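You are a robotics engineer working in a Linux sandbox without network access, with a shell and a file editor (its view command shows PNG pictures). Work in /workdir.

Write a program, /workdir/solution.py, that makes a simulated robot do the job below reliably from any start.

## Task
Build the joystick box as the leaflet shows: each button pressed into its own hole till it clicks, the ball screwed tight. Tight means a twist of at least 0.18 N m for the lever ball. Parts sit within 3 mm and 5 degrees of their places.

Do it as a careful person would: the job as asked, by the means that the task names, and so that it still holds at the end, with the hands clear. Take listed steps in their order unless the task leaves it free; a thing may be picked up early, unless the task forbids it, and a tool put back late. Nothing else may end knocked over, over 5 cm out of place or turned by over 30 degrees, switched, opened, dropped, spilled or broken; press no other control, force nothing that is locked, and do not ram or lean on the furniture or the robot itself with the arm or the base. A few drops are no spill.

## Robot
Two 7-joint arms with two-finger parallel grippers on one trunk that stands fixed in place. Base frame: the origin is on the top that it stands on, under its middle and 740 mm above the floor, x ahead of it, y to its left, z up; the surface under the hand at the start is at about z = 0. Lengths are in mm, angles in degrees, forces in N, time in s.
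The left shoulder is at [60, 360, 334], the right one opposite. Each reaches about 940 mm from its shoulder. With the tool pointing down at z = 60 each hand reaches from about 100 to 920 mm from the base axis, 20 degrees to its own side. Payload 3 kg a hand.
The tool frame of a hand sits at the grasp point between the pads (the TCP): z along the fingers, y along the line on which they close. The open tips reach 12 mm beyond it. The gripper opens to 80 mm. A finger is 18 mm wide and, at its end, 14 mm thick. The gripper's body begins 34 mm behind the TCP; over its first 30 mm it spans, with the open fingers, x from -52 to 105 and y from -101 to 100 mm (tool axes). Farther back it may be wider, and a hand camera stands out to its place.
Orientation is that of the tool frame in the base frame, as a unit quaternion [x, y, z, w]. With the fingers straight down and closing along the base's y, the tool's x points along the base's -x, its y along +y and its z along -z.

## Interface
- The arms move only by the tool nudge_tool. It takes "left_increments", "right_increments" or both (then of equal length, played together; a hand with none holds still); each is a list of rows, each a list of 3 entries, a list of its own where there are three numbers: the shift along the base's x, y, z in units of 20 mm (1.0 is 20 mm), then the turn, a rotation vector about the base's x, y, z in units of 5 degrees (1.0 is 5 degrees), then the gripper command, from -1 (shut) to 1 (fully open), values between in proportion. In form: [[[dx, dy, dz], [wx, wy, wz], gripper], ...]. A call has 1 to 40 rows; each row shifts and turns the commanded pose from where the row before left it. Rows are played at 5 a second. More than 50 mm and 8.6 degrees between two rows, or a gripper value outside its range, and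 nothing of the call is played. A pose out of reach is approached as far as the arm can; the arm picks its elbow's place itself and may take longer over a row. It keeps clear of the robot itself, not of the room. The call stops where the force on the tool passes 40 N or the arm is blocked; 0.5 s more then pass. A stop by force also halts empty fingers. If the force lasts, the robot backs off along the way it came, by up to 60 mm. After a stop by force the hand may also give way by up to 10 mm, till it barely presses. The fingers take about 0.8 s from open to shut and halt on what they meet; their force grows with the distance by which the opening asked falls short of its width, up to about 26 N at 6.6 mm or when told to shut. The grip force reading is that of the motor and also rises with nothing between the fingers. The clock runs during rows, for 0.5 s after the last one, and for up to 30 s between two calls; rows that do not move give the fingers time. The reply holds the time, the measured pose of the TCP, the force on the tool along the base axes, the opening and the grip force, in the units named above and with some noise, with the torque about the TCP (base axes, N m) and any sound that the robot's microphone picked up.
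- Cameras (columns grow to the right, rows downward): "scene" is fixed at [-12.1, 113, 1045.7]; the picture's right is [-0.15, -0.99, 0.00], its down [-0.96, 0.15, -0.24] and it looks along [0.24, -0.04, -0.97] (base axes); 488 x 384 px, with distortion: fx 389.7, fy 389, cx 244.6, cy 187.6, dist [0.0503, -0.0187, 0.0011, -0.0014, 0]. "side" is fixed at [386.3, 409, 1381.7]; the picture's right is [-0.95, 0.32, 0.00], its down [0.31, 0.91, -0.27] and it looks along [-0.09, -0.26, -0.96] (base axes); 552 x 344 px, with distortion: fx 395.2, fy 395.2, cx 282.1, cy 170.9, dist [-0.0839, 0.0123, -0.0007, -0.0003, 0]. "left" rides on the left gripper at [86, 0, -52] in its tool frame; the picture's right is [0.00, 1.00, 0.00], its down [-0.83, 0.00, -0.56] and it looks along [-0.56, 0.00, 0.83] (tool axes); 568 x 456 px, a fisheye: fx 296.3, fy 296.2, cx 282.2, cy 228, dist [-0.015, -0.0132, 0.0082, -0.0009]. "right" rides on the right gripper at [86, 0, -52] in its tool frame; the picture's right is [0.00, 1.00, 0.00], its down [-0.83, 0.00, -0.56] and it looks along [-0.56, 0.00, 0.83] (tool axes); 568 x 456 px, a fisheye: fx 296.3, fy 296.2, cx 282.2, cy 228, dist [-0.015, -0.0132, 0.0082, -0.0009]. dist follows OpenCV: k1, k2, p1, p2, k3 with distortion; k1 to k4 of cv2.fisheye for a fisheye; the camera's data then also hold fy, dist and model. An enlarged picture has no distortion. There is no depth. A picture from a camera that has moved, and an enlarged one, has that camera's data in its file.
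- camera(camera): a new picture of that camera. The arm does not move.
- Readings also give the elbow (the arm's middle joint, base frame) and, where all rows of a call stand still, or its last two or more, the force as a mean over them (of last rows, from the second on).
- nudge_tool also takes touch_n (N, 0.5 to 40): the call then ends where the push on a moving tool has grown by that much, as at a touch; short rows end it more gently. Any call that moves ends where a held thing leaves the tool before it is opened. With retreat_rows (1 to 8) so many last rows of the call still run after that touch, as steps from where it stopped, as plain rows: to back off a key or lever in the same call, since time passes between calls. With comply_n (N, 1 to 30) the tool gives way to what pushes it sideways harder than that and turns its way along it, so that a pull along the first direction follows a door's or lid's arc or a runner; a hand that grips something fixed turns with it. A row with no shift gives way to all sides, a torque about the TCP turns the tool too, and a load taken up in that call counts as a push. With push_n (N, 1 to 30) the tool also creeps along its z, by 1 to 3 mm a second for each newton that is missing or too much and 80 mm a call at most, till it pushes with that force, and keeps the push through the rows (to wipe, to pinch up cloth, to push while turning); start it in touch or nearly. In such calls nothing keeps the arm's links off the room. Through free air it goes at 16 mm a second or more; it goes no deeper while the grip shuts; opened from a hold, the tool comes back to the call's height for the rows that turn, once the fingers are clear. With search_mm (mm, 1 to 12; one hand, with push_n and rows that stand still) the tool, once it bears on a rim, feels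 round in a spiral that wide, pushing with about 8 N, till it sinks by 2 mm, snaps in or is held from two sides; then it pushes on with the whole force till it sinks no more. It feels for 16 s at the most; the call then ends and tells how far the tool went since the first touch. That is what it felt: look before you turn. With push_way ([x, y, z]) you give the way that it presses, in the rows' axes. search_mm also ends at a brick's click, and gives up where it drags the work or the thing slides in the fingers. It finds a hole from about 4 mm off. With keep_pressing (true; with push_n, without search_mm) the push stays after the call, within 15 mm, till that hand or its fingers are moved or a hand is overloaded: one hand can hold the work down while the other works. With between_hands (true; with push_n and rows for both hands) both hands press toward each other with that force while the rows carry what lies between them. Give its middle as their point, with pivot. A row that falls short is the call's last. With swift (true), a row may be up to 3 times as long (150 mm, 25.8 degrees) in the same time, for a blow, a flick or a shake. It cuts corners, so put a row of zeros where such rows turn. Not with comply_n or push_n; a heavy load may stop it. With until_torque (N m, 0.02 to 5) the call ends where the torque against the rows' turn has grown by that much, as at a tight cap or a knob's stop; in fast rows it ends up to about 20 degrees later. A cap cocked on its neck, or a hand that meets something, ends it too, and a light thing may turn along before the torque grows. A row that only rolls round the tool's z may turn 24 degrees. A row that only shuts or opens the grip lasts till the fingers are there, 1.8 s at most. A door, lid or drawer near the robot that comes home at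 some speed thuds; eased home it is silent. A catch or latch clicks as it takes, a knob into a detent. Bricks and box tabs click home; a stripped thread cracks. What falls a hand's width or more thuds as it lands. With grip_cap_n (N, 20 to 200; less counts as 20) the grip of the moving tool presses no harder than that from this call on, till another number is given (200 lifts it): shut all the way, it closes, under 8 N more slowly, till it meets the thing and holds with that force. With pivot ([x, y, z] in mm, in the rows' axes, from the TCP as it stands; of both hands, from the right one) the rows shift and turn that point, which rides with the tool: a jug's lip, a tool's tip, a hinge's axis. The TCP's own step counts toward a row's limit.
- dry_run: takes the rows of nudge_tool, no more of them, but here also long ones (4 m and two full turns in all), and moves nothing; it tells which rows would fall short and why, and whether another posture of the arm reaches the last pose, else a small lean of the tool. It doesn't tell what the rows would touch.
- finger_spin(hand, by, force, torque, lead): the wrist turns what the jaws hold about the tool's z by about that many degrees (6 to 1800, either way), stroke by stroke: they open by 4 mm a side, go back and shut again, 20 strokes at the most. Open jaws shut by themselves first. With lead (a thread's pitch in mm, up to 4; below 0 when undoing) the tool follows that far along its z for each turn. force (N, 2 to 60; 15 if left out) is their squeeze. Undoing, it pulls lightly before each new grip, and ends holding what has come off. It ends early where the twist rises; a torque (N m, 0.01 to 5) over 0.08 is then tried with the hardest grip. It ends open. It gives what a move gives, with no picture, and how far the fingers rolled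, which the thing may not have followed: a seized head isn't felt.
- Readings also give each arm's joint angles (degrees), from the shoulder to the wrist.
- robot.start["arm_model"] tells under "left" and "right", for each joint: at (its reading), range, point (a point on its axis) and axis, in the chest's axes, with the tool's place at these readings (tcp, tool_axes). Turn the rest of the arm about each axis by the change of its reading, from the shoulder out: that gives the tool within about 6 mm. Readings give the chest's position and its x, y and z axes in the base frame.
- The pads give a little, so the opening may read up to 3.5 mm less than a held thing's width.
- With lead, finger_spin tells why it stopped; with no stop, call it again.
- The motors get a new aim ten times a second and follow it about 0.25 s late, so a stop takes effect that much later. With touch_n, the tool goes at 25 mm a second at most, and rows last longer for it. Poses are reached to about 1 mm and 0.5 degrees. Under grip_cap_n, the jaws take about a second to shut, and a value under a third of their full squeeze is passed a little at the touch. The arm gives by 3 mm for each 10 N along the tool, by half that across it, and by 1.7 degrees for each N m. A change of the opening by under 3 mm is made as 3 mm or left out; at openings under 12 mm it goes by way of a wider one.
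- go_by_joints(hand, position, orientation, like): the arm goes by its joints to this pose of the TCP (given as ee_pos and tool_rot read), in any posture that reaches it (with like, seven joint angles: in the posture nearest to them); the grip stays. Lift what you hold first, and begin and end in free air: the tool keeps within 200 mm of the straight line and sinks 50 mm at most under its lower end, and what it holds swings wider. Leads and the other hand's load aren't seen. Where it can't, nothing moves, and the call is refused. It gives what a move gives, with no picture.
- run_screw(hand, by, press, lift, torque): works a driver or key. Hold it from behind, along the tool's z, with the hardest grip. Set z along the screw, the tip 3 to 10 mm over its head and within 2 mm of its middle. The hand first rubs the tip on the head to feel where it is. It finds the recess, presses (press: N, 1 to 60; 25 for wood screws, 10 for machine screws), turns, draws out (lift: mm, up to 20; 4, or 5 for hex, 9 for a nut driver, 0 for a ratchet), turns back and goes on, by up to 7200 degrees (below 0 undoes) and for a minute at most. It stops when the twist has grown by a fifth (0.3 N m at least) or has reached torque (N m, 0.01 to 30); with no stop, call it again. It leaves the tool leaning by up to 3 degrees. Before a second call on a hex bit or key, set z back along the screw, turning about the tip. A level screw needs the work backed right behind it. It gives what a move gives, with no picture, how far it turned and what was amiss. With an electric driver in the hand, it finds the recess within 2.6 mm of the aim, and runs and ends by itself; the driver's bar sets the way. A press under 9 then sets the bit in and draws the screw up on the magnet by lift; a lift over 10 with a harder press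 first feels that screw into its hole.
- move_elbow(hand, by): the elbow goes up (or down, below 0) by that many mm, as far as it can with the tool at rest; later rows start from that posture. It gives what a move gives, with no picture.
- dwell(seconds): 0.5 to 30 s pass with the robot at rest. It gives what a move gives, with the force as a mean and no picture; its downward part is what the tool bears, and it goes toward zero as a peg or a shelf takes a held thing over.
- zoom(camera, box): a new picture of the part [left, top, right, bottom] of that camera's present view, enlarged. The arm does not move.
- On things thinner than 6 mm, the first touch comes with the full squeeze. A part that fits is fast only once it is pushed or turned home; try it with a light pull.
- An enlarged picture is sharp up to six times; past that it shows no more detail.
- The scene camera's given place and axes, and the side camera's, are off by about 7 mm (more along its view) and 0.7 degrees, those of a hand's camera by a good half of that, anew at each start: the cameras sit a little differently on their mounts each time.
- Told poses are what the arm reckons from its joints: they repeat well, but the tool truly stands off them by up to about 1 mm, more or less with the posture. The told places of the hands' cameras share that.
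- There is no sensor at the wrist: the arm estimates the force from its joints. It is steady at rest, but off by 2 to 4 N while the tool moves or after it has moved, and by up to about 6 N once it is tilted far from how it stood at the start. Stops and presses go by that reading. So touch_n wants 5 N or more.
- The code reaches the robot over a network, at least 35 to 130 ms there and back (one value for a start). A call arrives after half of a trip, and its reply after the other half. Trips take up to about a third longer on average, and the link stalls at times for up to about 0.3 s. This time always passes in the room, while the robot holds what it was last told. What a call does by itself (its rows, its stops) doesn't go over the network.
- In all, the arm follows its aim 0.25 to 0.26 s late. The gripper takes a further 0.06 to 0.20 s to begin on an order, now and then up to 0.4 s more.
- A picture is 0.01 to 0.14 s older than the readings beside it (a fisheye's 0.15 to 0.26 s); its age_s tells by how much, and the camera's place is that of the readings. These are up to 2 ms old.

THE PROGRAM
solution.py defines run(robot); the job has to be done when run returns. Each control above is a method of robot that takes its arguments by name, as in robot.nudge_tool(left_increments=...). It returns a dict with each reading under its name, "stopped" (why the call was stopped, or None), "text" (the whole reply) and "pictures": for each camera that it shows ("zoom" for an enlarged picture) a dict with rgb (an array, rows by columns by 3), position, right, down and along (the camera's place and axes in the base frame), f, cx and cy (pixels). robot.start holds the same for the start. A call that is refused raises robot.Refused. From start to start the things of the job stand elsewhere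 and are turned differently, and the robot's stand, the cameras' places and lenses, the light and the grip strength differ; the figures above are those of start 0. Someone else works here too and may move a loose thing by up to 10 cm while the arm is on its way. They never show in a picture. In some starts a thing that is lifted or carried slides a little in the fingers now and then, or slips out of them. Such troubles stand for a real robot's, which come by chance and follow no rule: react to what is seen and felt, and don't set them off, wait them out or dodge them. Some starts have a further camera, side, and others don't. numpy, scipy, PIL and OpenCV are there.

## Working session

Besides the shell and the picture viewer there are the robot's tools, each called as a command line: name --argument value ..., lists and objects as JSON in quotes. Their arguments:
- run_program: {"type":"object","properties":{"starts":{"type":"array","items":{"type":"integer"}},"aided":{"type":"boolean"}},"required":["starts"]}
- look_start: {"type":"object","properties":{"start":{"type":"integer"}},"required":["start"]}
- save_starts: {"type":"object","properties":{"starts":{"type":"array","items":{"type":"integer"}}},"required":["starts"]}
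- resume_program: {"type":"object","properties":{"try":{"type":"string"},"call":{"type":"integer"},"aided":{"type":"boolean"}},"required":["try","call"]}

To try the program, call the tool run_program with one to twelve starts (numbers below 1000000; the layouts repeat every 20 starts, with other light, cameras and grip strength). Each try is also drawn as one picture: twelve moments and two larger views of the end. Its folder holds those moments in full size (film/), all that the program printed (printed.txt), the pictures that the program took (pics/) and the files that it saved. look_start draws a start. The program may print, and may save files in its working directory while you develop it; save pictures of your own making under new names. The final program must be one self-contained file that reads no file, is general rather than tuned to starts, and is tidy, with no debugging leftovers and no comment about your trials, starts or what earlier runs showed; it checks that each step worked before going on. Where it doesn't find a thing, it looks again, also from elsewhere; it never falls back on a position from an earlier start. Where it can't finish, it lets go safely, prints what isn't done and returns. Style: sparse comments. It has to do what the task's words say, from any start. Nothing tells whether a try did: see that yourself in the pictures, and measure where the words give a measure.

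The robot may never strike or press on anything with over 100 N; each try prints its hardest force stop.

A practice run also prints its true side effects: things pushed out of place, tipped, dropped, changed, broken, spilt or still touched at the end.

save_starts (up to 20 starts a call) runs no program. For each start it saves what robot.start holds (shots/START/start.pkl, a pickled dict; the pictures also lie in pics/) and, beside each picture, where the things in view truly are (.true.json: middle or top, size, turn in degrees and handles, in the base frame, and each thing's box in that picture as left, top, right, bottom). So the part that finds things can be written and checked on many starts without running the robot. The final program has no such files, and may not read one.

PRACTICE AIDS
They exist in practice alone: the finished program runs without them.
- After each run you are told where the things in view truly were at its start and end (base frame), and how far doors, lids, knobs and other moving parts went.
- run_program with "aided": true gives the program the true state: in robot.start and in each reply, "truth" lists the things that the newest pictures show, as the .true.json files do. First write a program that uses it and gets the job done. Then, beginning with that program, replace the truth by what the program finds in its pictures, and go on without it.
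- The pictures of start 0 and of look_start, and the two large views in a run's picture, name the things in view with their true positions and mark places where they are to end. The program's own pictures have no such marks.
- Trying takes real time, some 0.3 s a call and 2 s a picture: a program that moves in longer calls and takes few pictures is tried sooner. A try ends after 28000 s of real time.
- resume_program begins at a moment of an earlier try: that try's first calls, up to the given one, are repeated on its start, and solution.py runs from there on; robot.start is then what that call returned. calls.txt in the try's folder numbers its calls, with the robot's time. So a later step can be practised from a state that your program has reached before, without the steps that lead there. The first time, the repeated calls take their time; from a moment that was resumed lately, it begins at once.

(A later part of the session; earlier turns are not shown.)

run_program --starts '[1100,1101,1102,1103,1104,1105,1106,1107,1108,1109]'

```text
start 1100: the program ran to its end; ended at 816 s after 666 calls; force stops 0; side effects: none; picture: runs/046_start1100/film.png
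truly, at the start (base frame, mm): shaft sleeve middle [448.0, 341.0, 25.0], turned 175.0 degrees; dust washer middle [325.0, 361.0, 22.0], turned 90.0 degrees; large red arcade button middle [227.0, -95.0, 24.0], turned -146.0 degrees; large yellow arcade button middle [409.0, -63.0, 24.0], turned -78.0 degrees; large green arcade button middle [262.0, -32.0, 24.0], turned 108.0 degrees; large blue arcade button middle [430.0, -226.0, 24.0], turned -93.0 degrees; large white arcade button middle [113.0, -128.0, 15.0], turned 81.0 degrees; large orange arcade button middle [487.0, -134.0, 24.0], turned -144.0 degrees; small teal arcade button middle [317.0, -281.0, 13.0], turned 169.0 degrees; small purple arcade button middle [524.0, -57.0, 24.0], turned -83.0 degrees; lever ball middle [348.0, 472.0, 26.0], turned 154.0 degrees; joystick box leaflet middle [650.0, 135.0, 133.0], turned -90.0 degrees; peg rest middle [325.0, 395.0, 17.0], turned -90.0 degrees; joystick case middle [385.0, 135.0, 55.0], turned -90.0 degrees; grey project board middle [375.0, 135.0, 5.0], turned -90.0 degrees
truly, at the end (base frame, mm): shaft sleeve middle [375.0, 220.0, 75.0], turned 166.0 degrees; dust washer middle [374.0, 220.0, 60.0], turned 90.0 degrees; large red arcade button middle [391.0, 128.0, 54.0], turned -154.0 degrees; large yellow arcade button middle [403.0, 86.0, 54.0], turned -70.0 degrees; large green arcade button middle [399.0, 44.0, 54.0], turned 114.0 degrees; large blue arcade button middle [347.0, 128.0, 54.0], turned -23.0 degrees; large white arcade button middle [359.0, 86.0, 54.0], turned -127.0 degrees; large orange arcade button middle [355.0, 44.0, 54.0], turned 175.0 degrees; small teal arcade button middle [445.0, 176.0, 54.0], turned 56.0 degrees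; small purple arcade button middle [445.0, 136.0, 54.0], turned -125.0 degrees; lever ball middle [375.0, 220.0, 107.0], turned 103.0 degrees

start 1101: the program ran to its end; ended at 967 s after 778 calls; force stops 0; side effects: none; picture: runs/046_start1101/film.png
truly, at the start (base frame, mm): shaft sleeve middle [516.0, 91.0, 25.0], turned 170.0 degrees; dust washer middle [325.0, 311.0, 22.0], turned 90.0 degrees; large red arcade button middle [210.0, -262.0, 15.0], turned 150.0 degrees; large yellow arcade button middle [440.0, -162.0, 24.0], turned -165.0 degrees; large green arcade button middle [177.0, 11.0, 15.0], turned 27.0 degrees; large blue arcade button middle [433.0, -342.0, 16.0], turned -168.0 degrees; large white arcade button middle [227.0, -206.0, 24.0], turned 78.0 degrees; large orange arcade button middle [257.0, -345.0, 16.0], turned -166.0 degrees; small teal arcade button middle [314.0, -171.0, 24.0], turned 160.0 degrees; small purple arcade button middle [512.0, 16.0, 24.0], turned -107.0 degrees; lever ball middle [363.0, 412.0, 26.0], turned -70.0 degrees; joystick box leaflet middle [648.0, 114.0, 133.0], turned -92.0 degrees; joystick case middle [385.0, 85.0, 55.0], turned -90.0 degrees; grey project board middle [375.0, 85.0, 5.0], turned -90.0 degrees
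truly, at the end (base frame, mm): shaft sleeve middle [374.0, 172.0, 75.0], turned 146.0 degrees; dust washer middle [374.0, 172.0, 60.0], turned 91.0 degrees; large red arcade button middle [390.0, 80.0, 54.0], turned 154.0 degrees; large yellow arcade button middle [402.0, 38.0, 54.0], turned -156.0 degrees; large green arcade button middle [398.0, -4.0, 54.0], turned 33.0 degrees; large blue arcade button middle [346.0, 80.0, 54.0], turned -36.0 degrees; large white arcade button middle [358.0, 38.0, 54.0], turned 152.0 degrees; large orange arcade button middle [354.0, -4.0, 54.0], turned -162.0 degrees; small teal arcade button middle [444.0, 128.0, 54.0], turned 162.0 degrees; small purple arcade button middle [444.0, 88.0, 54.0], turned -147.0 degrees; lever ball middle [373.0, 172.0, 107.0], turned -105.0 degrees

start 1102: the program ran to its end; ended at 859 s after 646 calls; force stops 0; side effects: none; picture: runs/046_start1102/film.png
truly, at the start (base frame, mm): shaft sleeve middle [492.0, 142.0, 25.0], turned -13.0 degrees; dust washer middle [325.0, 311.0, 22.0], turned 90.0 degrees; large red arcade button middle [138.0, -215.0, 15.0], turned 88.0 degrees; large yellow arcade button middle [484.0, -222.0, 24.0], turned 144.0 degrees; large green arcade button middle [183.0, 151.0, 15.0], turned -155.0 degrees; large blue arcade button middle [383.0, -243.0, 24.0], turned -16.0 degrees; large white arcade button middle [229.0, -127.0, 24.0], turned 19.0 degrees; large orange arcade button middle [331.0, -392.0, 15.0], turned -38.0 degrees; small teal arcade button middle [349.0, -100.0, 24.0], turned -21.0 degrees; small purple arcade button middle [508.0, -119.0, 24.0], turned -158.0 degrees; lever ball middle [370.0, 455.0, 26.0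], turned 135.0 degrees; peg rest middle [325.0, 345.0, 17.0], turned -90.0 degrees; joystick box leaflet middle [647.0, 78.0, 133.0], turned -90.0 degrees; joystick case middle [385.0, 85.0, 55.0], turned -90.0 degrees; grey project board middle [375.0, 85.0, 5.0], turned -90.0 degrees
truly, at the end (base frame, mm): shaft sleeve middle [374.0, 174.0, 75.0], turned -58.0 degrees; dust washer middle [375.0, 174.0, 60.0], turned 79.0 degrees; large red arcade button middle [391.0, 82.0, 54.0], turned 112.0 degrees; large yellow arcade button middle [403.0, 40.0, 54.0], turned 157.0 degrees; large green arcade button middle [399.0, -2.0, 54.0], turned 166.0 degrees; large blue arcade button middle [347.0, 82.0, 54.0], turned -29.0 degrees; large white arcade button middle [359.0, 40.0, 54.0], turned 90.0 degrees; large orange arcade button middle [355.0, -2.0, 54.0], turned 7.0 degrees; small teal arcade button middle [444.0, 130.0, 54.0], turned -19.0 degrees; small purple arcade button middle [445.0, 90.0, 54.0], turned -132.0 degrees; lever ball middle [374.0, 174.0, 107.0], turned 90.0 degrees

start 1103: the program ran to its end; ended at 869 s after 668 calls; force stops 0; side effects: none; picture: runs/046_start1103/film.png
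truly, at the start (base frame, mm): shaft sleeve middle [505.0, 216.0, 25.0], turned 128.0 degrees; dust washer middle [325.0, 311.0, 22.0], turned 90.0 degrees; large red arcade button middle [198.0, -265.0, 15.0], turned -46.0 degrees; large yellow arcade button middle [402.0, -281.0, 24.0], turned 164.0 degrees; large green arcade button middle [176.0, -37.0, 15.0], turned -112.0 degrees; large blue arcade button middle [331.0, -175.0, 24.0], turned 1.0 degrees; large white arcade button middle [116.0, -164.0, 15.0], turned 163.0 degrees; large orange arcade button middle [332.0, -339.0, 15.0], turned 44.0 degrees; small teal arcade button middle [492.0, -244.0, 24.0], turned -8.0 degrees; small purple arcade button middle [520.0, -6.0, 24.0], turned -116.0 degrees; lever ball middle [383.0, 389.0, 26.0], turned -13.0 degrees; joystick box leaflet middle [650.0, 85.0, 133.0], turned -90.0 degrees; joystick case middle [385.0, 85.0, 55.0], turned -90.0 degrees; grey project board middle [375.0, 85.0, 5.0], turned -90.0 degrees; peg rest middle [325.0, 345.0, 17.0], turned -90.0 degrees
truly, at the end (base frame, mm): shaft sleeve middle [374.0, 173.0, 75.0], turned 74.0 degrees; dust washer middle [374.0, 173.0, 60.0], turned 90.0 degrees; large red arcade button middle [390.0, 81.0, 54.0], turned -41.0 degrees; large yellow arcade button middle [402.0, 39.0, 54.0], turned 169.0 degrees; large green arcade button middle [398.0, -3.0, 54.0], turned -70.0 degrees; large blue arcade button middle [346.0, 81.0, 54.0], turned -40.0 degrees; large white arcade button middle [358.0, 39.0, 54.0], turned -71.0 degrees; large orange arcade button middle [354.0, -3.0, 54.0], turned 16.0 degrees; small teal arcade button middle [444.0, 129.0, 54.0], turned 6.0 degrees; small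 purple arcade button middle [444.0, 89.0, 54.0], turned -60.0 degrees; lever ball middle [374.0, 173.0, 107.0], turned -46.0 degrees

start 1104: the program ran to its end; ended at 909 s after 698 calls; force stops 0; side effects: none; picture: runs/046_start1104/film.png
truly, at the start (base frame, mm): shaft sleeve middle [434.0, 355.0, 25.0], turned 110.0 degrees; dust washer middle [275.0, 361.0, 22.0], turned 90.0 degrees; large red arcade button middle [248.0, -225.0, 24.0], turned -15.0 degrees; large yellow arcade button middle [442.0, -101.0, 24.0], turned 140.0 degrees; large green arcade button middle [197.0, 5.0, 24.0], turned -168.0 degrees; large blue arcade button middle [367.0, -185.0, 24.0], turned -64.0 degrees; large white arcade button middle [145.0, -215.0, 15.0], turned 167.0 degrees; large orange arcade button middle [352.0, -244.0, 24.0], turned 178.0 degrees; small teal arcade button middle [446.0, -177.0, 24.0], turned 38.0 degrees; small purple arcade button middle [377.0, -49.0, 24.0], turned -45.0 degrees; lever ball middle [298.0, 477.0, 26.0], turned -164.0 degrees; joystick box leaflet middle [593.0, 160.0, 133.0], turned -91.0 degrees; joystick case middle [335.0, 135.0, 55.0], turned -90.0 degrees; peg rest middle [275.0, 395.0, 17.0], turned -90.0 degrees; grey project board middle [325.0, 135.0, 5.0], turned -90.0 degrees
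truly, at the end (base frame, mm): shaft sleeve middle [324.0, 223.0, 75.0], turned 178.0 degrees; dust washer middle [325.0, 223.0, 60.0], turned 91.0 degrees; large red arcade button middle [340.0, 131.0, 54.0], turned -17.0 degrees; large yellow arcade button middle [352.0, 89.0, 54.0], turned 143.0 degrees; large green arcade button middle [348.0, 47.0, 54.0], turned -160.0 degrees; large blue arcade button middle [296.0, 131.0, 54.0], turned -105.0 degrees; large white arcade button middle [308.0, 89.0, 54.0], turned -90.0 degrees; large orange arcade button middle [304.0, 47.0, 54.0], turned 148.0 degrees; small teal arcade button middle [394.0, 179.0, 54.0], turned 45.0 degrees; small purple arcade button middle [394.0, 139.0, 54.0], turned -44.0 degrees; lever ball middle [324.0, 223.0, 107.0], turned 83.0 degrees

start 1105: the program ran to its end; ended at 975 s after 723 calls; force stops 0; side effects: none; picture: runs/046_start1105/film.png
truly, at the start (base frame, mm): shaft sleeve middle [459.0, 311.0, 25.0], turned 154.0 degrees; dust washer middle [325.0, 311.0, 22.0], turned 90.0 degrees; large red arcade button middle [194.0, -145.0, 16.0], turned 58.0 degrees; large yellow arcade button middle [440.0, -343.0, 16.0], turned -172.0 degrees; large green arcade button middle [210.0, -26.0, 19.0], turned 100.0 degrees; large blue arcade button middle [466.0, -179.0, 24.0], turned -169.0 degrees; large white arcade button middle [231.0, -271.0, 24.0], turned -82.0 degrees; large orange arcade button middle [459.0, -243.0, 24.0], turned -26.0 degrees; small teal arcade button middle [520.0, -197.0, 24.0], turned -86.0 degrees; small purple arcade button middle [454.0, -103.0, 24.0], turned 81.0 degrees; lever ball middle [490.0, 361.0, 26.0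], turned -60.0 degrees; joystick box leaflet middle [646.0, 89.0, 133.0], turned -91.0 degrees; joystick case middle [385.0, 85.0, 55.0], turned -90.0 degrees; grey project board middle [375.0, 85.0, 5.0], turned -90.0 degrees; peg rest middle [325.0, 345.0, 17.0], turned -90.0 degrees
truly, at the end (base frame, mm): shaft sleeve middle [374.0, 173.0, 75.0], turned 151.0 degrees; dust washer middle [374.0, 173.0, 60.0], turned 90.0 degrees; large red arcade button middle [390.0, 81.0, 54.0], turned -143.0 degrees; large yellow arcade button middle [402.0, 39.0, 54.0], turned 132.0 degrees; large green arcade button middle [398.0, -3.0, 54.0], turned 175.0 degrees; large blue arcade button middle [346.0, 81.0, 54.0], turned 138.0 degrees; large white arcade button middle [358.0, 39.0, 54.0], turned -6.0 degrees; large orange arcade button middle [354.0, -3.0, 54.0], turned -46.0 degrees; small teal arcade button middle [444.0, 130.0, 54.0], turned -36.0 degrees; small purple arcade button middle [444.0, 90.0, 54.0], turned 92.0 degrees; lever ball middle [374.0, 173.0, 107.0], turned -90.0 degrees

start 1106: the program ran to its end; ended at 981 s after 812 calls; force stops 0; side effects: none; picture: runs/046_start1106/film.png
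truly, at the start (base frame, mm): shaft sleeve middle [519.0, 55.0, 25.0], turned 80.0 degrees; dust washer middle [325.0, 211.0, 22.0], turned 90.0 degrees; large red arcade button middle [248.0, -399.0, 24.0], turned -180.0 degrees; large yellow arcade button middle [365.0, -403.0, 24.0], turned -41.0 degrees; large green arcade button middle [155.0, -122.0, 15.0], turned 83.0 degrees; large blue arcade button middle [336.0, -265.0, 24.0], turned -119.0 degrees; large white arcade button middle [108.0, -232.0, 15.0], turned 30.0 degrees; large orange arcade button middle [480.0, -339.0, 24.0], turned 81.0 degrees; small teal arcade button middle [518.0, -269.0, 24.0], turned 78.0 degrees; small purple arcade button middle [512.0, -79.0, 24.0], turned -70.0 degrees; lever ball middle [424.0, 333.0, 26.0], turned -70.0 degrees; joystick box leaflet middle [656.0, -27.0, 133.0], turned -90.0 degrees; joystick case middle [385.0, -15.0, 55.0], turned -90.0 degrees; grey project board middle [375.0, -15.0, 5.0], turned -90.0 degrees; peg rest middle [325.0, 245.0, 17.0], turned -90.0 degrees
truly, at the end (base frame, mm): shaft sleeve middle [372.0, 72.0, 75.0], turned 38.0 degrees; dust washer middle [372.0, 72.0, 60.0], turned 83.0 degrees; large red arcade button middle [389.0, -19.0, 54.0], turned -164.0 degrees; large yellow arcade button middle [402.0, -61.0, 54.0], turned 30.0 degrees; large green arcade button middle [398.0, -103.0, 54.0], turned 130.0 degrees; large blue arcade button middle [345.0, -20.0, 54.0], turned -158.0 degrees; large white arcade button middle [358.0, -61.0, 54.0], turned 89.0 degrees; large orange arcade button middle [354.0, -104.0, 54.0], turned 80.0 degrees; small teal arcade button middle [443.0, 29.0, 54.0], turned 142.0 degrees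; small purple arcade button middle [443.0, -11.0, 54.0], turned -20.0 degrees; lever ball middle [373.0, 73.0, 107.0], turned -96.0 degrees
the teal part slipped out of the fingers

start 1107: the program ran to its end; ended at 1262 s after 930 calls; force stops 0; side effects: none; picture: runs/046_start1107/film.png
truly, at the start (base frame, mm): shaft sleeve middle [480.0, 247.0, 25.0], turned -84.0 degrees; dust washer middle [325.0, 311.0, 22.0], turned 90.0 degrees; large red arcade button middle [194.0, -153.0, 16.0], turned -108.0 degrees; large yellow arcade button middle [283.0, -342.0, 15.0], turned 109.0 degrees; large green arcade button middle [235.0, 178.0, 24.0], turned -65.0 degrees; large blue arcade button middle [405.0, -232.0, 24.0], turned -5.0 degrees; large white arcade button middle [195.0, -259.0, 16.0], turned -105.0 degrees; large orange arcade button middle [353.0, -196.0, 24.0], turned 109.0 degrees; small teal arcade button middle [338.0, -340.0, 15.0], turned -40.0 degrees; small purple arcade button middle [487.0, -117.0, 24.0], turned 47.0 degrees; lever ball middle [365.0, 451.0, 26.0], turned -131.0 degrees; joystick box leaflet middle [641.0, 95.0, 133.0], turned -90.0 degrees; peg rest middle [325.0, 345.0, 17.0], turned -90.0 degrees; joystick case middle [385.0, 85.0, 55.0], turned -90.0 degrees
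truly, at the end (base frame, mm): shaft sleeve middle [373.0, 173.0, 75.0], turned 180.0 degrees; dust washer middle [374.0, 173.0, 60.0], turned 56.0 degrees; large red arcade button middle [390.0, 81.0, 54.0], turned -65.0 degrees; large yellow arcade button middle [402.0, 39.0, 54.0], turned 138.0 degrees; large green arcade button middle [398.0, -3.0, 54.0], turned -97.0 degrees; large blue arcade button middle [346.0, 81.0, 54.0], turned 79.0 degrees; large white arcade button middle [358.0, 39.0, 54.0], turned -38.0 degrees; large orange arcade button middle [354.0, -3.0, 54.0], turned 81.0 degrees; small teal arcade button middle [444.0, 129.0, 54.0], turned -10.0 degrees; small purple arcade button middle [444.0, 89.0, 54.0], turned 54.0 degrees; lever ball middle [374.0, 173.0, 107.0], turned -180.0 degrees

start 1108: the program ran to its end; ended at 804 s after 619 calls; force stops 0; side effects: none; picture: runs/046_start1108/film.png
truly, at the start (base frame, mm): shaft sleeve middle [474.0, 269.0, 25.0], turned 5.0 degrees; dust washer middle [325.0, 311.0, 22.0], turned 90.0 degrees; large red arcade button middle [264.0, -302.0, 24.0], turned -85.0 degrees; large yellow arcade button middle [439.0, -148.0, 24.0], turned -93.0 degrees; large green arcade button middle [238.0, -65.0, 24.0], turned 73.0 degrees; large blue arcade button middle [386.0, -162.0, 24.0], turned -116.0 degrees; large white arcade button middle [90.0, -137.0, 15.0], turned 2.0 degrees; large orange arcade button middle [494.0, -222.0, 24.0], turned 34.0 degrees; small teal arcade button middle [452.0, -290.0, 24.0], turned 119.0 degrees; small purple arcade button middle [519.0, 76.0, 24.0], turned -109.0 degrees; lever ball middle [397.0, 304.0, 26.0], turned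 -163.0 degrees; joystick box leaflet middle [650.0, 85.0, 133.0], turned -90.0 degrees; joystick case middle [385.0, 85.0, 55.0], turned -90.0 degrees; grey project board middle [375.0, 85.0, 5.0], turned -90.0 degrees; peg rest middle [325.0, 345.0, 17.0], turned -90.0 degrees
truly, at the end (base frame, mm): shaft sleeve middle [374.0, 172.0, 75.0], turned 18.0 degrees; dust washer middle [373.0, 173.0, 60.0], turned 90.0 degrees; large red arcade button middle [390.0, 81.0, 54.0], turned -97.0 degrees; large yellow arcade button middle [402.0, 39.0, 54.0], turned -78.0 degrees; large green arcade button middle [398.0, -3.0, 54.0], turned 81.0 degrees; large blue arcade button middle [346.0, 81.0, 54.0], turned -159.0 degrees; large white arcade button middle [358.0, 39.0, 54.0], turned 139.0 degrees; large orange arcade button middle [354.0, -3.0, 54.0], turned 15.0 degrees; small teal arcade button middle [444.0, 129.0, 54.0], turned 139.0 degrees; small purple arcade button middle [444.0, 89.0, 54.0], turned -44.0 degrees; lever ball middle [374.0, 173.0, 107.0], turned -180.0 degrees

start 1109: the program ran to its end; ended at 983 s after 783 calls; force stops 0; side effects: none; picture: runs/046_start1109/film.png
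truly, at the start (base frame, mm): shaft sleeve middle [417.0, 148.0, 25.0], turned -15.0 degrees; dust washer middle [325.0, 211.0, 22.0], turned 90.0 degrees; large red arcade button middle [156.0, -237.0, 15.0], turned -57.0 degrees; large yellow arcade button middle [303.0, -445.0, 16.0], turned 3.0 degrees; large green arcade button middle [198.0, -221.0, 16.0], turned -78.0 degrees; large blue arcade button middle [404.0, -236.0, 24.0], turned -145.0 degrees; large white arcade button middle [304.0, -294.0, 24.0], turned -149.0 degrees; large orange arcade button middle [396.0, -430.0, 19.0], turned -103.0 degrees; small teal arcade button middle [483.0, -298.0, 24.0], turned 127.0 degrees; small purple arcade button middle [469.0, -238.0, 24.0], turned 65.0 degrees; lever ball middle [396.0, 351.0, 26.0], turned 56.0 degrees; joystick box leaflet middle [647.0, -80.0, 133.0], turned -88.0 degrees; joystick case middle [385.0, -15.0, 55.0], turned -90.0 degrees; grey project board middle [375.0, -15.0, 5.0], turned -90.0 degrees; peg rest middle [325.0, 245.0, 17.0], turned -90.0 degrees
truly, at the end (base frame, mm): shaft sleeve middle [374.0, 73.0, 75.0], turned -17.0 degrees; dust washer middle [374.0, 73.0, 60.0], turned 84.0 degrees; large red arcade button middle [390.0, -19.0, 54.0], turned -21.0 degrees; large yellow arcade button middle [402.0, -61.0, 54.0], turned 79.0 degrees; large green arcade button middle [398.0, -103.0, 54.0], turned 58.0 degrees; large blue arcade button middle [346.0, -19.0, 54.0], turned 173.0 degrees; large white arcade button middle [358.0, -61.0, 54.0], turned -82.0 degrees; large orange arcade button middle [354.0, -103.0, 54.0], turned 35.0 degrees; small teal arcade button middle [444.0, 29.0, 54.0], turned 147.0 degrees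; small purple arcade button middle [444.0, -11.0, 54.0], turned 75.0 degrees; lever ball middle [374.0, 73.0, 107.0], turned 29.0 degrees
the green part slipped out of the fingers
```

View /workdir/runs/046_start1106/film.png

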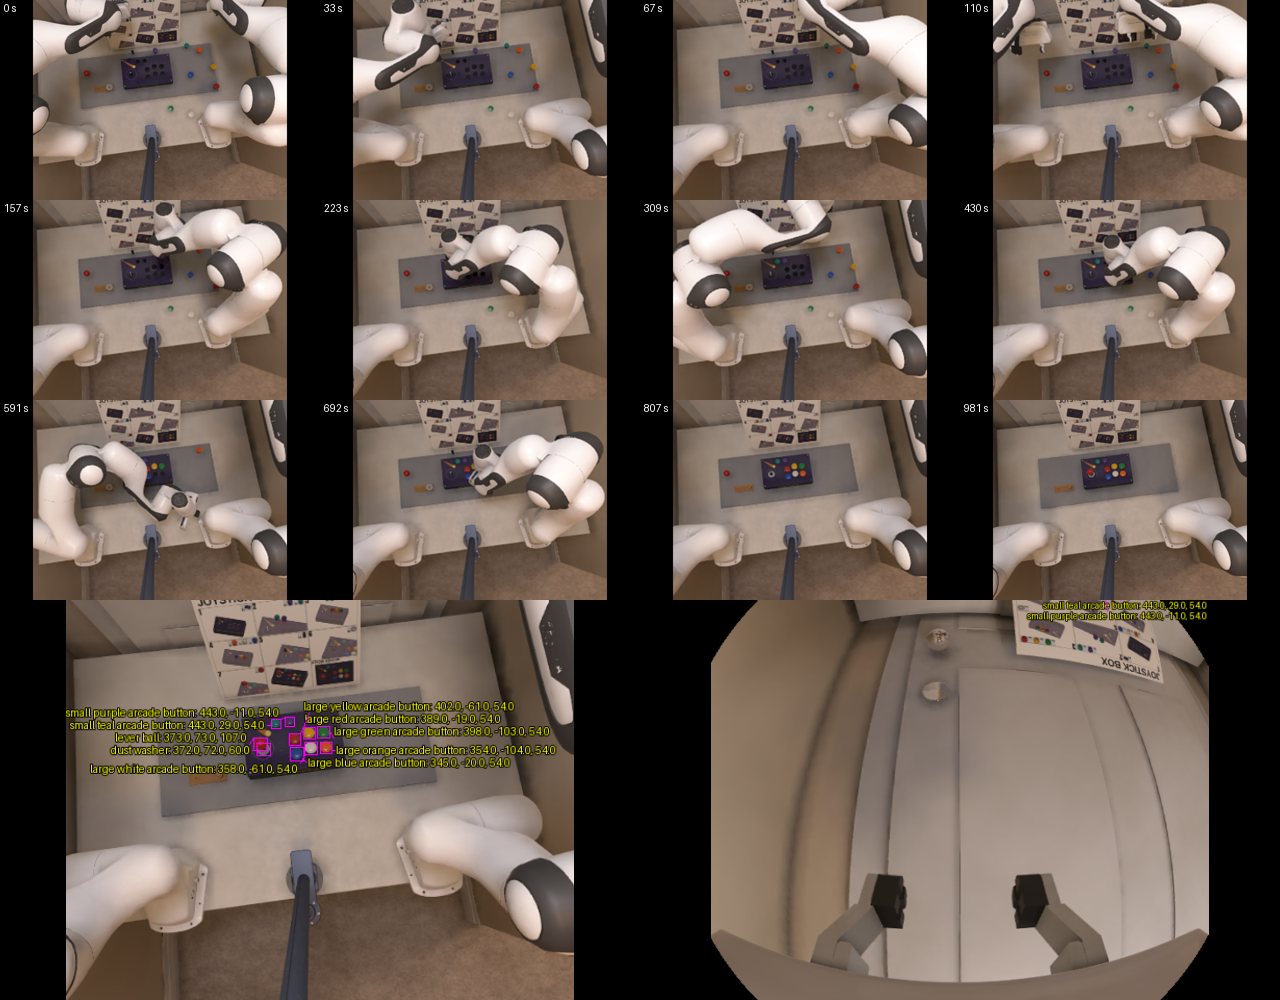

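run_program --starts '[1110,1111,1112,1113,1114,1115,1116,1117,1118,1119]'

```text
start 1110: the program ran to its end; ended at 1002 s after 775 calls; force stops 1, the hardest at 40 N; side effects: none; picture: runs/047_start1110/film.png
truly, at the start (base frame, mm): shaft sleeve middle [463.0, 203.0, 25.0], turned 71.0 degrees; dust washer middle [275.0, 311.0, 22.0], turned 90.0 degrees; large red arcade button middle [192.0, -285.0, 24.0], turned 98.0 degrees; large yellow arcade button middle [339.0, -247.0, 24.0], turned 72.0 degrees; large green arcade button middle [130.0, -34.0, 15.0], turned -107.0 degrees; large blue arcade button middle [446.0, -155.0, 24.0], turned 47.0 degrees; large white arcade button middle [151.0, -130.0, 16.0], turned 90.0 degrees; large orange arcade button middle [446.0, -234.0, 24.0], turned -104.0 degrees; small teal arcade button middle [425.0, -287.0, 24.0], turned 37.0 degrees; small purple arcade button middle [459.0, -90.0, 24.0], turned -123.0 degrees; lever ball middle [429.0, 351.0, 26.0], turned -103.0 degrees; joystick box leaflet middle [592.0, 48.0, 133.0], turned -90.0 degrees; joystick case middle [335.0, 85.0, 55.0], turned -90.0 degrees
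truly, at the end (base frame, mm): shaft sleeve middle [324.0, 173.0, 75.0], turned 20.0 degrees; dust washer middle [325.0, 173.0, 60.0], turned 79.0 degrees; large red arcade button middle [342.0, 82.0, 54.0], turned 127.0 degrees; large yellow arcade button middle [355.0, 40.0, 54.0], turned 58.0 degrees; large green arcade button middle [351.0, -2.0, 54.0], turned 22.0 degrees; large blue arcade button middle [298.0, 81.0, 54.0], turned 15.0 degrees; large white arcade button middle [311.0, 39.0, 54.0], turned -171.0 degrees; large orange arcade button middle [307.0, -3.0, 54.0], turned -125.0 degrees; small teal arcade button middle [395.0, 130.0, 54.0], turned 59.0 degrees; small purple arcade button middle [396.0, 90.0, 54.0], turned -70.0 degrees; lever ball middle [324.0, 173.0, 107.0], turned 32.0 degrees
stopped in row 1 (left hand): the force on the tool passed its limit at 40 N (the readings are from after the stop); the commanded pose is now the measured one

start 1111: the program ran to its end; ended at 829 s after 652 calls; force stops 0; side effects: none; picture: runs/047_start1111/film.png
truly, at the start (base frame, mm): shaft sleeve middle [515.0, 357.0, 25.0], turned 125.0 degrees; dust washer middle [325.0, 361.0, 22.0], turned 90.0 degrees; large red arcade button middle [210.0, -162.0, 19.0], turned -20.0 degrees; large yellow arcade button middle [383.0, -74.0, 24.0], turned 44.0 degrees; large green arcade button middle [241.0, 110.0, 24.0], turned 155.0 degrees; large blue arcade button middle [403.0, -287.0, 16.0], turned -1.0 degrees; large white arcade button middle [294.0, -140.0, 24.0], turned -121.0 degrees; large orange arcade button middle [466.0, -224.0, 24.0], turned -128.0 degrees; small teal arcade button middle [471.0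, -138.0, 24.0], turned -142.0 degrees; small purple arcade button middle [519.0, -82.0, 24.0], turned 90.0 degrees; lever ball middle [384.0, 408.0, 26.0], turned -30.0 degrees; peg rest middle [325.0, 395.0, 17.0], turned -90.0 degrees; joystick box leaflet middle [650.0, 135.0, 133.0], turned -90.0 degrees; joystick case middle [385.0, 135.0, 55.0], turned -90.0 degrees; grey project board middle [375.0, 135.0, 5.0], turned -90.0 degrees
truly, at the end (base frame, mm): shaft sleeve middle [374.0, 224.0, 75.0], turned 125.0 degrees; dust washer middle [374.0, 224.0, 60.0], turned 101.0 degrees; large red arcade button middle [390.0, 132.0, 54.0], turned 40.0 degrees; large yellow arcade button middle [402.0, 90.0, 54.0], turned 48.0 degrees; large green arcade button middle [398.0, 48.0, 54.0], turned 114.0 degrees; large blue arcade button middle [346.0, 132.0, 54.0], turned -162.0 degrees; large white arcade button middle [358.0, 90.0, 54.0], turned -53.0 degrees; large orange arcade button middle [354.0, 48.0, 54.0], turned -144.0 degrees; small teal arcade button middle [444.0, 180.0, 54.0], turned -124.0 degrees; small purple arcade button middle [444.0, 140.0, 54.0], turned 104.0 degrees; lever ball middle [374.0, 224.0, 107.0], turned -51.0 degrees

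start 1112: the program ran to its end; ended at 795 s after 652 calls; force stops 0; side effects: none; picture: runs/047_start1112/film.png
truly, at the start (base frame, mm): shaft sleeve middle [512.0, 154.0, 25.0], turned -122.0 degrees; dust washer middle [325.0, 311.0, 22.0], turned 90.0 degrees; large red arcade button middle [209.0, -294.0, 19.0], turned 107.0 degrees; large yellow arcade button middle [273.0, -341.0, 15.0], turned -79.0 degrees; large green arcade button middle [208.0, 93.0, 15.0], turned 97.0 degrees; large blue arcade button middle [442.0, -241.0, 24.0], turned 7.0 degrees; large white arcade button middle [165.0, -204.0, 15.0], turned 96.0 degrees; large orange arcade button middle [338.0, -153.0, 24.0], turned -139.0 degrees; small teal arcade button middle [341.0, -338.0, 15.0], turned -121.0 degrees; small purple arcade button middle [502.0, 104.0, 24.0], turned 90.0 degrees; lever ball middle [421.0, 378.0, 26.0], turned 45.0 degrees; joystick box leaflet middle [651.0, 13.0, 133.0], turned -89.0 degrees; joystick case middle [385.0, 85.0, 55.0], turned -90.0 degrees; grey project board middle [375.0, 85.0, 5.0], turned -90.0 degrees; peg rest middle [325.0, 345.0, 17.0], turned -90.0 degrees
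truly, at the end (base frame, mm): shaft sleeve middle [374.0, 173.0, 75.0], turned -159.0 degrees; dust washer middle [375.0, 173.0, 60.0], turned 77.0 degrees; large red arcade button middle [390.0, 81.0, 54.0], turned -139.0 degrees; large yellow arcade button middle [402.0, 39.0, 54.0], turned -51.0 degrees; large green arcade button middle [398.0, -3.0, 54.0], turned 58.0 degrees; large blue arcade button middle [346.0, 81.0, 54.0], turned 97.0 degrees; large white arcade button middle [358.0, 39.0, 54.0], turned -164.0 degrees; large orange arcade button middle [354.0, -3.0, 54.0], turned -170.0 degrees; small teal arcade button middle [444.0, 129.0, 54.0], turned -106.0 degrees; small purple arcade button middle [444.0, 89.0, 54.0], turned 13.0 degrees; lever ball middle [374.0, 173.0, 107.0], turned 19.0 degrees

start 1113: the program ran to its end; ended at 992 s after 739 calls; force stops 0; side effects: none; picture: runs/047_start1113/film.png
truly, at the start (base frame, mm): shaft sleeve middle [510.0, 174.0, 25.0], turned -12.0 degrees; dust washer middle [325.0, 211.0, 22.0], turned 90.0 degrees; large red arcade button middle [198.0, -288.0, 16.0], turned -94.0 degrees; large yellow arcade button middle [349.0, -435.0, 16.0], turned -38.0 degrees; large green arcade button middle [252.0, -172.0, 24.0], turned -67.0 degrees; large blue arcade button middle [381.0, -345.0, 24.0], turned -86.0 degrees; large white arcade button middle [295.0, -364.0, 24.0], turned -103.0 degrees; large orange arcade button middle [510.0, -269.0, 24.0], turned 153.0 degrees; small teal arcade button middle [409.0, -238.0, 24.0], turned 103.0 degrees; small purple arcade button middle [506.0, -117.0, 24.0], turned -30.0 degrees; lever ball middle [354.0, 373.0, 26.0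], turned 90.0 degrees; joystick box leaflet middle [649.0, 61.0, 133.0], turned -91.0 degrees; joystick case middle [385.0, -15.0, 55.0], turned -90.0 degrees; grey project board middle [375.0, -15.0, 5.0], turned -90.0 degrees; peg rest middle [325.0, 245.0, 17.0], turned -90.0 degrees
truly, at the end (base frame, mm): shaft sleeve middle [373.0, 73.0, 75.0], turned -54.0 degrees; dust washer middle [373.0, 72.0, 60.0], turned 84.0 degrees; large red arcade button middle [390.0, -19.0, 54.0], turned -1.0 degrees; large yellow arcade button middle [402.0, -61.0, 54.0], turned -51.0 degrees; large green arcade button middle [398.0, -103.0, 54.0], turned -69.0 degrees; large blue arcade button middle [346.0, -19.0, 54.0], turned -77.0 degrees; large white arcade button middle [358.0, -61.0, 54.0], turned -14.0 degrees; large orange arcade button middle [354.0, -103.0, 54.0], turned 143.0 degrees; small teal arcade button middle [444.0, 29.0, 54.0], turned 117.0 degrees; small purple arcade button middle [444.0, -11.0, 54.0], turned 23.0 degrees; lever ball middle [373.0, 73.0, 107.0], turned 73.0 degrees

start 1114: the program ran to its end; ended at 1109 s after 878 calls; force stops 0; side effects: none; picture: runs/047_start1114/film.png
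truly, at the start (base frame, mm): shaft sleeve middle [464.0, 206.0, 25.0], turned 114.0 degrees; dust washer middle [275.0, 311.0, 22.0], turned 90.0 degrees; large red arcade button middle [148.0, -269.0, 16.0], turned -53.0 degrees; large yellow arcade button middle [446.0, -216.0, 24.0], turned 131.0 degrees; large green arcade button middle [185.0, 72.0, 24.0], turned -92.0 degrees; large blue arcade button middle [278.0, -209.0, 24.0], turned 14.0 degrees; large white arcade button middle [67.0, -170.0, 15.0], turned 139.0 degrees; large orange arcade button middle [345.0, -257.0, 24.0], turned 22.0 degrees; small teal arcade button middle [242.0, -353.0, 13.0], turned 42.0 degrees; small purple arcade button middle [437.0, -143.0, 24.0], turned 167.0 degrees; lever ball middle [290.0, 436.0, 26.0], turned 65.0 degrees; joystick box leaflet middle [589.0, 99.0, 133.0], turned -90.0 degrees; joystick case middle [335.0, 85.0, 55.0], turned -90.0 degrees; peg rest middle [275.0, 345.0, 17.0], turned -90.0 degrees; grey project board middle [325.0, 85.0, 5.0], turned -90.0 degrees
truly, at the end (base frame, mm): shaft sleeve middle [323.0, 172.0, 75.0], turned 61.0 degrees; dust washer middle [323.0, 172.0, 60.0], turned 84.0 degrees; large red arcade button middle [339.0, 80.0, 54.0], turned -91.0 degrees; large yellow arcade button middle [351.0, 38.0, 54.0], turned 126.0 degrees; large green arcade button middle [348.0, -4.0, 54.0], turned -131.0 degrees; large blue arcade button middle [295.0, 80.0, 54.0], turned -23.0 degrees; large white arcade button middle [307.0, 38.0, 54.0], turned 93.0 degrees; large orange arcade button middle [304.0, -4.0, 54.0], turned -2.0 degrees; small teal arcade button middle [393.0, 129.0, 54.0], turned 136.0 degrees; small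 purple arcade button middle [393.0, 89.0, 54.0], turned 144.0 degrees; lever ball middle [323.0, 172.0, 107.0], turned 23.0 degrees
the purple part is no longer where it was seen

start 1115: the program ran to its end; ended at 969 s after 821 calls; force stops 0; side effects: none; picture: runs/047_start1115/film.png
truly, at the start (base frame, mm): shaft sleeve middle [541.0, 241.0, 13.0], turned -80.0 degrees; dust washer middle [325.0, 311.0, 22.0], turned 90.0 degrees; large red arcade button middle [233.0, -240.0, 24.0], turned -39.0 degrees; large yellow arcade button middle [507.0, -251.0, 24.0], turned -35.0 degrees; large green arcade button middle [190.0, -89.0, 15.0], turned -117.0 degrees; large blue arcade button middle [400.0, -255.0, 24.0], turned 159.0 degrees; large white arcade button middle [141.0, -188.0, 15.0], turned -3.0 degrees; large orange arcade button middle [293.0, -330.0, 19.0], turned 73.0 degrees; small teal arcade button middle [461.0, -176.0, 24.0], turned 110.0 degrees; small purple arcade button middle [428.0, -106.0, 24.0], turned -97.0 degrees; lever ball middle [274.0, 458.0, 26.0], turned 116.0 degrees; joystick case middle [385.0, 85.0, 55.0], turned -90.0 degrees; joystick box leaflet middle [650.0, 85.0, 133.0], turned -90.0 degrees; peg rest middle [325.0, 345.0, 17.0], turned -90.0 degrees; grey project board middle [375.0, 85.0, 5.0], turned -90.0 degrees
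truly, at the end (base frame, mm): shaft sleeve middle [374.0, 173.0, 75.0], turned -24.0 degrees; dust washer middle [373.0, 173.0, 60.0], turned 77.0 degrees; large red arcade button middle [390.0, 81.0, 54.0], turned -38.0 degrees; large yellow arcade button middle [402.0, 39.0, 54.0], turned -18.0 degrees; large green arcade button middle [399.0, -3.0, 54.0], turned -94.0 degrees; large blue arcade button middle [346.0, 81.0, 54.0], turned 113.0 degrees; large white arcade button middle [358.0, 39.0, 54.0], turned 117.0 degrees; large orange arcade button middle [355.0, -3.0, 54.0], turned 69.0 degrees; small teal arcade button middle [444.0, 129.0, 54.0], turned 117.0 degrees; small purple arcade button middle [444.0, 89.0, 54.0], turned -89.0 degrees; lever ball middle [374.0, 173.0, 107.0], turned -14.0 degrees

start 1116: the program ran to its end; ended at 1326 s after 1075 calls; force stops 0; side effects: none; picture: runs/047_start1116/film.png
truly, at the start (base frame, mm): shaft sleeve middle [510.0, 241.0, 25.0], turned -38.0 degrees; dust washer middle [325.0, 361.0, 22.0], turned 90.0 degrees; large red arcade button middle [196.0, -208.0, 16.0], turned 93.0 degrees; large yellow arcade button middle [468.0, -208.0, 24.0], turned -120.0 degrees; large green arcade button middle [234.0, 8.0, 24.0], turned -76.0 degrees; large blue arcade button middle [389.0, -247.0, 24.0], turned 29.0 degrees; large white arcade button middle [281.0, -168.0, 24.0], turned -9.0 degrees; large orange arcade button middle [194.0, -250.0, 16.0], turned 166.0 degrees; small teal arcade button middle [403.0, -95.0, 24.0], turned 14.0 degrees; small purple arcade button middle [456.0, -54.0, 24.0], turned -107.0 degrees; lever ball middle [493.0, 367.0, 26.0], turned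 -7.0 degrees; joystick box leaflet middle [646.0, 140.0, 133.0], turned -90.0 degrees; peg rest middle [325.0, 395.0, 17.0], turned -90.0 degrees; joystick case middle [385.0, 135.0, 55.0], turned -90.0 degrees; grey project board middle [375.0, 135.0, 5.0], turned -90.0 degrees
truly, at the end (base frame, mm): shaft sleeve middle [374.0, 224.0, 75.0], turned -48.0 degrees; dust washer middle [374.0, 224.0, 60.0], turned 91.0 degrees; large red arcade button middle [390.0, 132.0, 54.0], turned -102.0 degrees; large yellow arcade button middle [402.0, 90.0, 54.0], turned -114.0 degrees; large green arcade button middle [398.0, 48.0, 54.0], turned -103.0 degrees; large blue arcade button middle [346.0, 132.0, 54.0], turned 51.0 degrees; large white arcade button middle [358.0, 90.0, 54.0], turned 55.0 degrees; large orange arcade button middle [354.0, 48.0, 54.0], turned 45.0 degrees; small teal arcade button middle [444.0, 180.0, 54.0], turned 24.0 degrees; small purple arcade button middle [444.0, 140.0, 54.0], turned -102.0 degrees; lever ball middle [374.0, 224.0, 107.0], turned -28.0 degrees
the red part slipped out of the fingers
the red part was not found
the red part is no longer where it was seen
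the orange part slipped out of the fingers

start 1117: the program ran to its end; ended at 701 s after 538 calls; force stops 0; side effects: none; picture: runs/047_start1117/film.png
truly, at the start (base frame, mm): shaft sleeve middle [470.0, 207.0, 25.0], turned 86.0 degrees; dust washer middle [275.0, 261.0, 22.0], turned 90.0 degrees; large red arcade button middle [111.0, -211.0, 15.0], turned 70.0 degrees; large yellow arcade button middle [384.0, -218.0, 24.0], turned 104.0 degrees; large green arcade button middle [154.0, 15.0, 16.0], turned 108.0 degrees; large blue arcade button middle [411.0, -296.0, 24.0], turned -50.0 degrees; large white arcade button middle [258.0, -300.0, 24.0], turned -36.0 degrees; large orange arcade button middle [264.0, -155.0, 24.0], turned 36.0 degrees; small teal arcade button middle [473.0, -247.0, 24.0], turned -64.0 degrees; small purple arcade button middle [461.0, -180.0, 24.0], turned 38.0 degrees; lever ball middle [353.0, 370.0, 26.0], turned -131.0 degrees; joystick box leaflet middle [602.0, 51.0, 133.0], turned -89.0 degrees
truly, at the end (base frame, mm): shaft sleeve middle [470.0, 207.0, 25.0], turned 86.0 degrees; dust washer middle [275.0, 261.0, 22.0], turned 90.0 degrees; large red arcade button middle [339.0, 31.0, 54.0], turned 97.0 degrees; large yellow arcade button middle [351.0, -11.0, 54.0], turned 104.0 degrees; large green arcade button middle [82.0, -1.0, 15.0], turned 155.0 degrees; large blue arcade button middle [411.0, -296.0, 24.0], turned -50.0 degrees; large white arcade button middle [258.0, -300.0, 24.0], turned -36.0 degrees; large orange arcade button middle [264.0, -155.0, 24.0], turned 36.0 degrees; small teal arcade button middle [393.0, 79.0, 54.0], turned 23.0 degrees; small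 purple arcade button middle [393.0, 39.0, 54.0], turned 104.0 degrees; lever ball middle [353.0, 370.0, 26.0], turned -131.0 degrees
the teal part slipped out of the fingers
the purple part slipped out of the fingers
the green part slipped out of the fingers
the green part cannot be reached
the green part cannot be reached
the green part cannot be reached
the green part cannot be reached
the green part cannot be reached
gave up on the green part
not done: green, blue, white, orange, sleeve, washer, ball

start 1118: the program ran to its end; ended at 821 s after 642 calls; force stops 0; side effects: none; picture: runs/047_start1118/film.png
truly, at the start (base frame, mm): shaft sleeve middle [490.0, 352.0, 25.0], turned 161.0 degrees; dust washer middle [325.0, 361.0, 22.0], turned 90.0 degrees; large red arcade button middle [276.0, -169.0, 24.0], turned 33.0 degrees; large yellow arcade button middle [218.0, -289.0, 15.0], turned 135.0 degrees; large green arcade button middle [116.0, 60.0, 15.0], turned 12.0 degrees; large blue arcade button middle [519.0, -154.0, 24.0], turned -102.0 degrees; large white arcade button middle [139.0, -238.0, 15.0], turned -27.0 degrees; large orange arcade button middle [379.0, -198.0, 24.0], turned 7.0 degrees; small teal arcade button middle [337.0, -107.0, 24.0], turned 119.0 degrees; small purple arcade button middle [412.0, -71.0, 24.0], turned -31.0 degrees; lever ball middle [456.0, 426.0, 26.0], turned -146.0 degrees; joystick box leaflet middle [653.0, 118.0, 133.0], turned -90.0 degrees; peg rest middle [325.0, 395.0, 17.0], turned -90.0 degrees; joystick case middle [385.0, 135.0, 55.0], turned -90.0 degrees
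truly, at the end (base frame, mm): shaft sleeve middle [374.0, 222.0, 75.0], turned 164.0 degrees; dust washer middle [374.0, 222.0, 60.0], turned 90.0 degrees; large red arcade button middle [390.0, 131.0, 54.0], turned 34.0 degrees; large yellow arcade button middle [402.0, 89.0, 54.0], turned 172.0 degrees; large green arcade button middle [398.0, 47.0, 54.0], turned -55.0 degrees; large blue arcade button middle [346.0, 131.0, 54.0], turned -31.0 degrees; large white arcade button middle [358.0, 89.0, 54.0], turned 69.0 degrees; large orange arcade button middle [354.0, 47.0, 54.0], turned -23.0 degrees; small teal arcade button middle [444.0, 179.0, 54.0], turned 127.0 degrees; small purple arcade button middle [444.0, 139.0, 54.0], turned -25.0 degrees; lever ball middle [374.0, 223.0, 107.0], turned -168.0 degrees
the white part was not gripped

start 1119: the program ran to its end; ended at 1045 s after 878 calls; force stops 0; side effects: none; picture: runs/047_start1119/film.png
truly, at the start (base frame, mm): shaft sleeve middle [421.0, 279.0, 25.0], turned -79.0 degrees; dust washer middle [325.0, 311.0, 22.0], turned 90.0 degrees; large red arcade button middle [107.0, -192.0, 15.0], turned -111.0 degrees; large yellow arcade button middle [336.0, -125.0, 24.0], turned -179.0 degrees; large green arcade button middle [252.0, -80.0, 24.0], turned 90.0 degrees; large blue arcade button middle [442.0, -302.0, 24.0], turned -128.0 degrees; large white arcade button middle [291.0, -265.0, 24.0], turned -141.0 degrees; large orange arcade button middle [500.0, -183.0, 24.0], turned -88.0 degrees; small teal arcade button middle [400.0, -207.0, 24.0], turned 45.0 degrees; small purple arcade button middle [435.0, -125.0, 24.0], turned 90.0 degrees; lever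 ball middle [269.0, 445.0, 26.0], turned -97.0 degrees; joystick box leaflet middle [645.0, 73.0, 133.0], turned -92.0 degrees; joystick case middle [385.0, 85.0, 55.0], turned -90.0 degrees; peg rest middle [325.0, 345.0, 17.0], turned -90.0 degrees; grey project board middle [375.0, 85.0, 5.0], turned -90.0 degrees
truly, at the end (base frame, mm): shaft sleeve middle [374.0, 173.0, 75.0], turned -85.0 degrees; dust washer middle [374.0, 173.0, 60.0], turned 78.0 degrees; large red arcade button middle [390.0, 81.0, 54.0], turned -78.0 degrees; large yellow arcade button middle [402.0, 39.0, 54.0], turned -175.0 degrees; large green arcade button middle [398.0, -3.0, 54.0], turned 95.0 degrees; large blue arcade button middle [346.0, 81.0, 54.0], turned -153.0 degrees; large white arcade button middle [358.0, 39.0, 54.0], turned -59.0 degrees; large orange arcade button middle [354.0, -3.0, 54.0], turned -125.0 degrees; small teal arcade button middle [444.0, 129.0, 54.0], turned 53.0 degrees; small purple arcade button middle [444.0, 89.0, 54.0], turned 100.0 degrees; lever ball middle [374.0, 173.0, 107.0], turned -14.0 degrees
the white part slipped out of the fingers
the ball part slipped out of the fingers
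```

```bash
cd /workdir && md5sum solution.py && ls runs/047_start1110 && grep -n "stop\|passed" runs/047_start1110/calls.txt | grep -v "changed by" | head -5 | cut -c1-300; sed -n 1,6p runs/047_start1110/calls.txt | cut -c1-200
```

```text
340e9e1df2d24226b35e88b62ccf328a  solution.py
calls.txt
film
film.png
pics
printed.txt
solution.py
1 1.6 s nudge_tool
2 3.3 s nudge_tool
3 3.4 s dry_run
4 5.7 s nudge_tool
5 6.8 s go_by_joints
6 6.9 s dry_run
```

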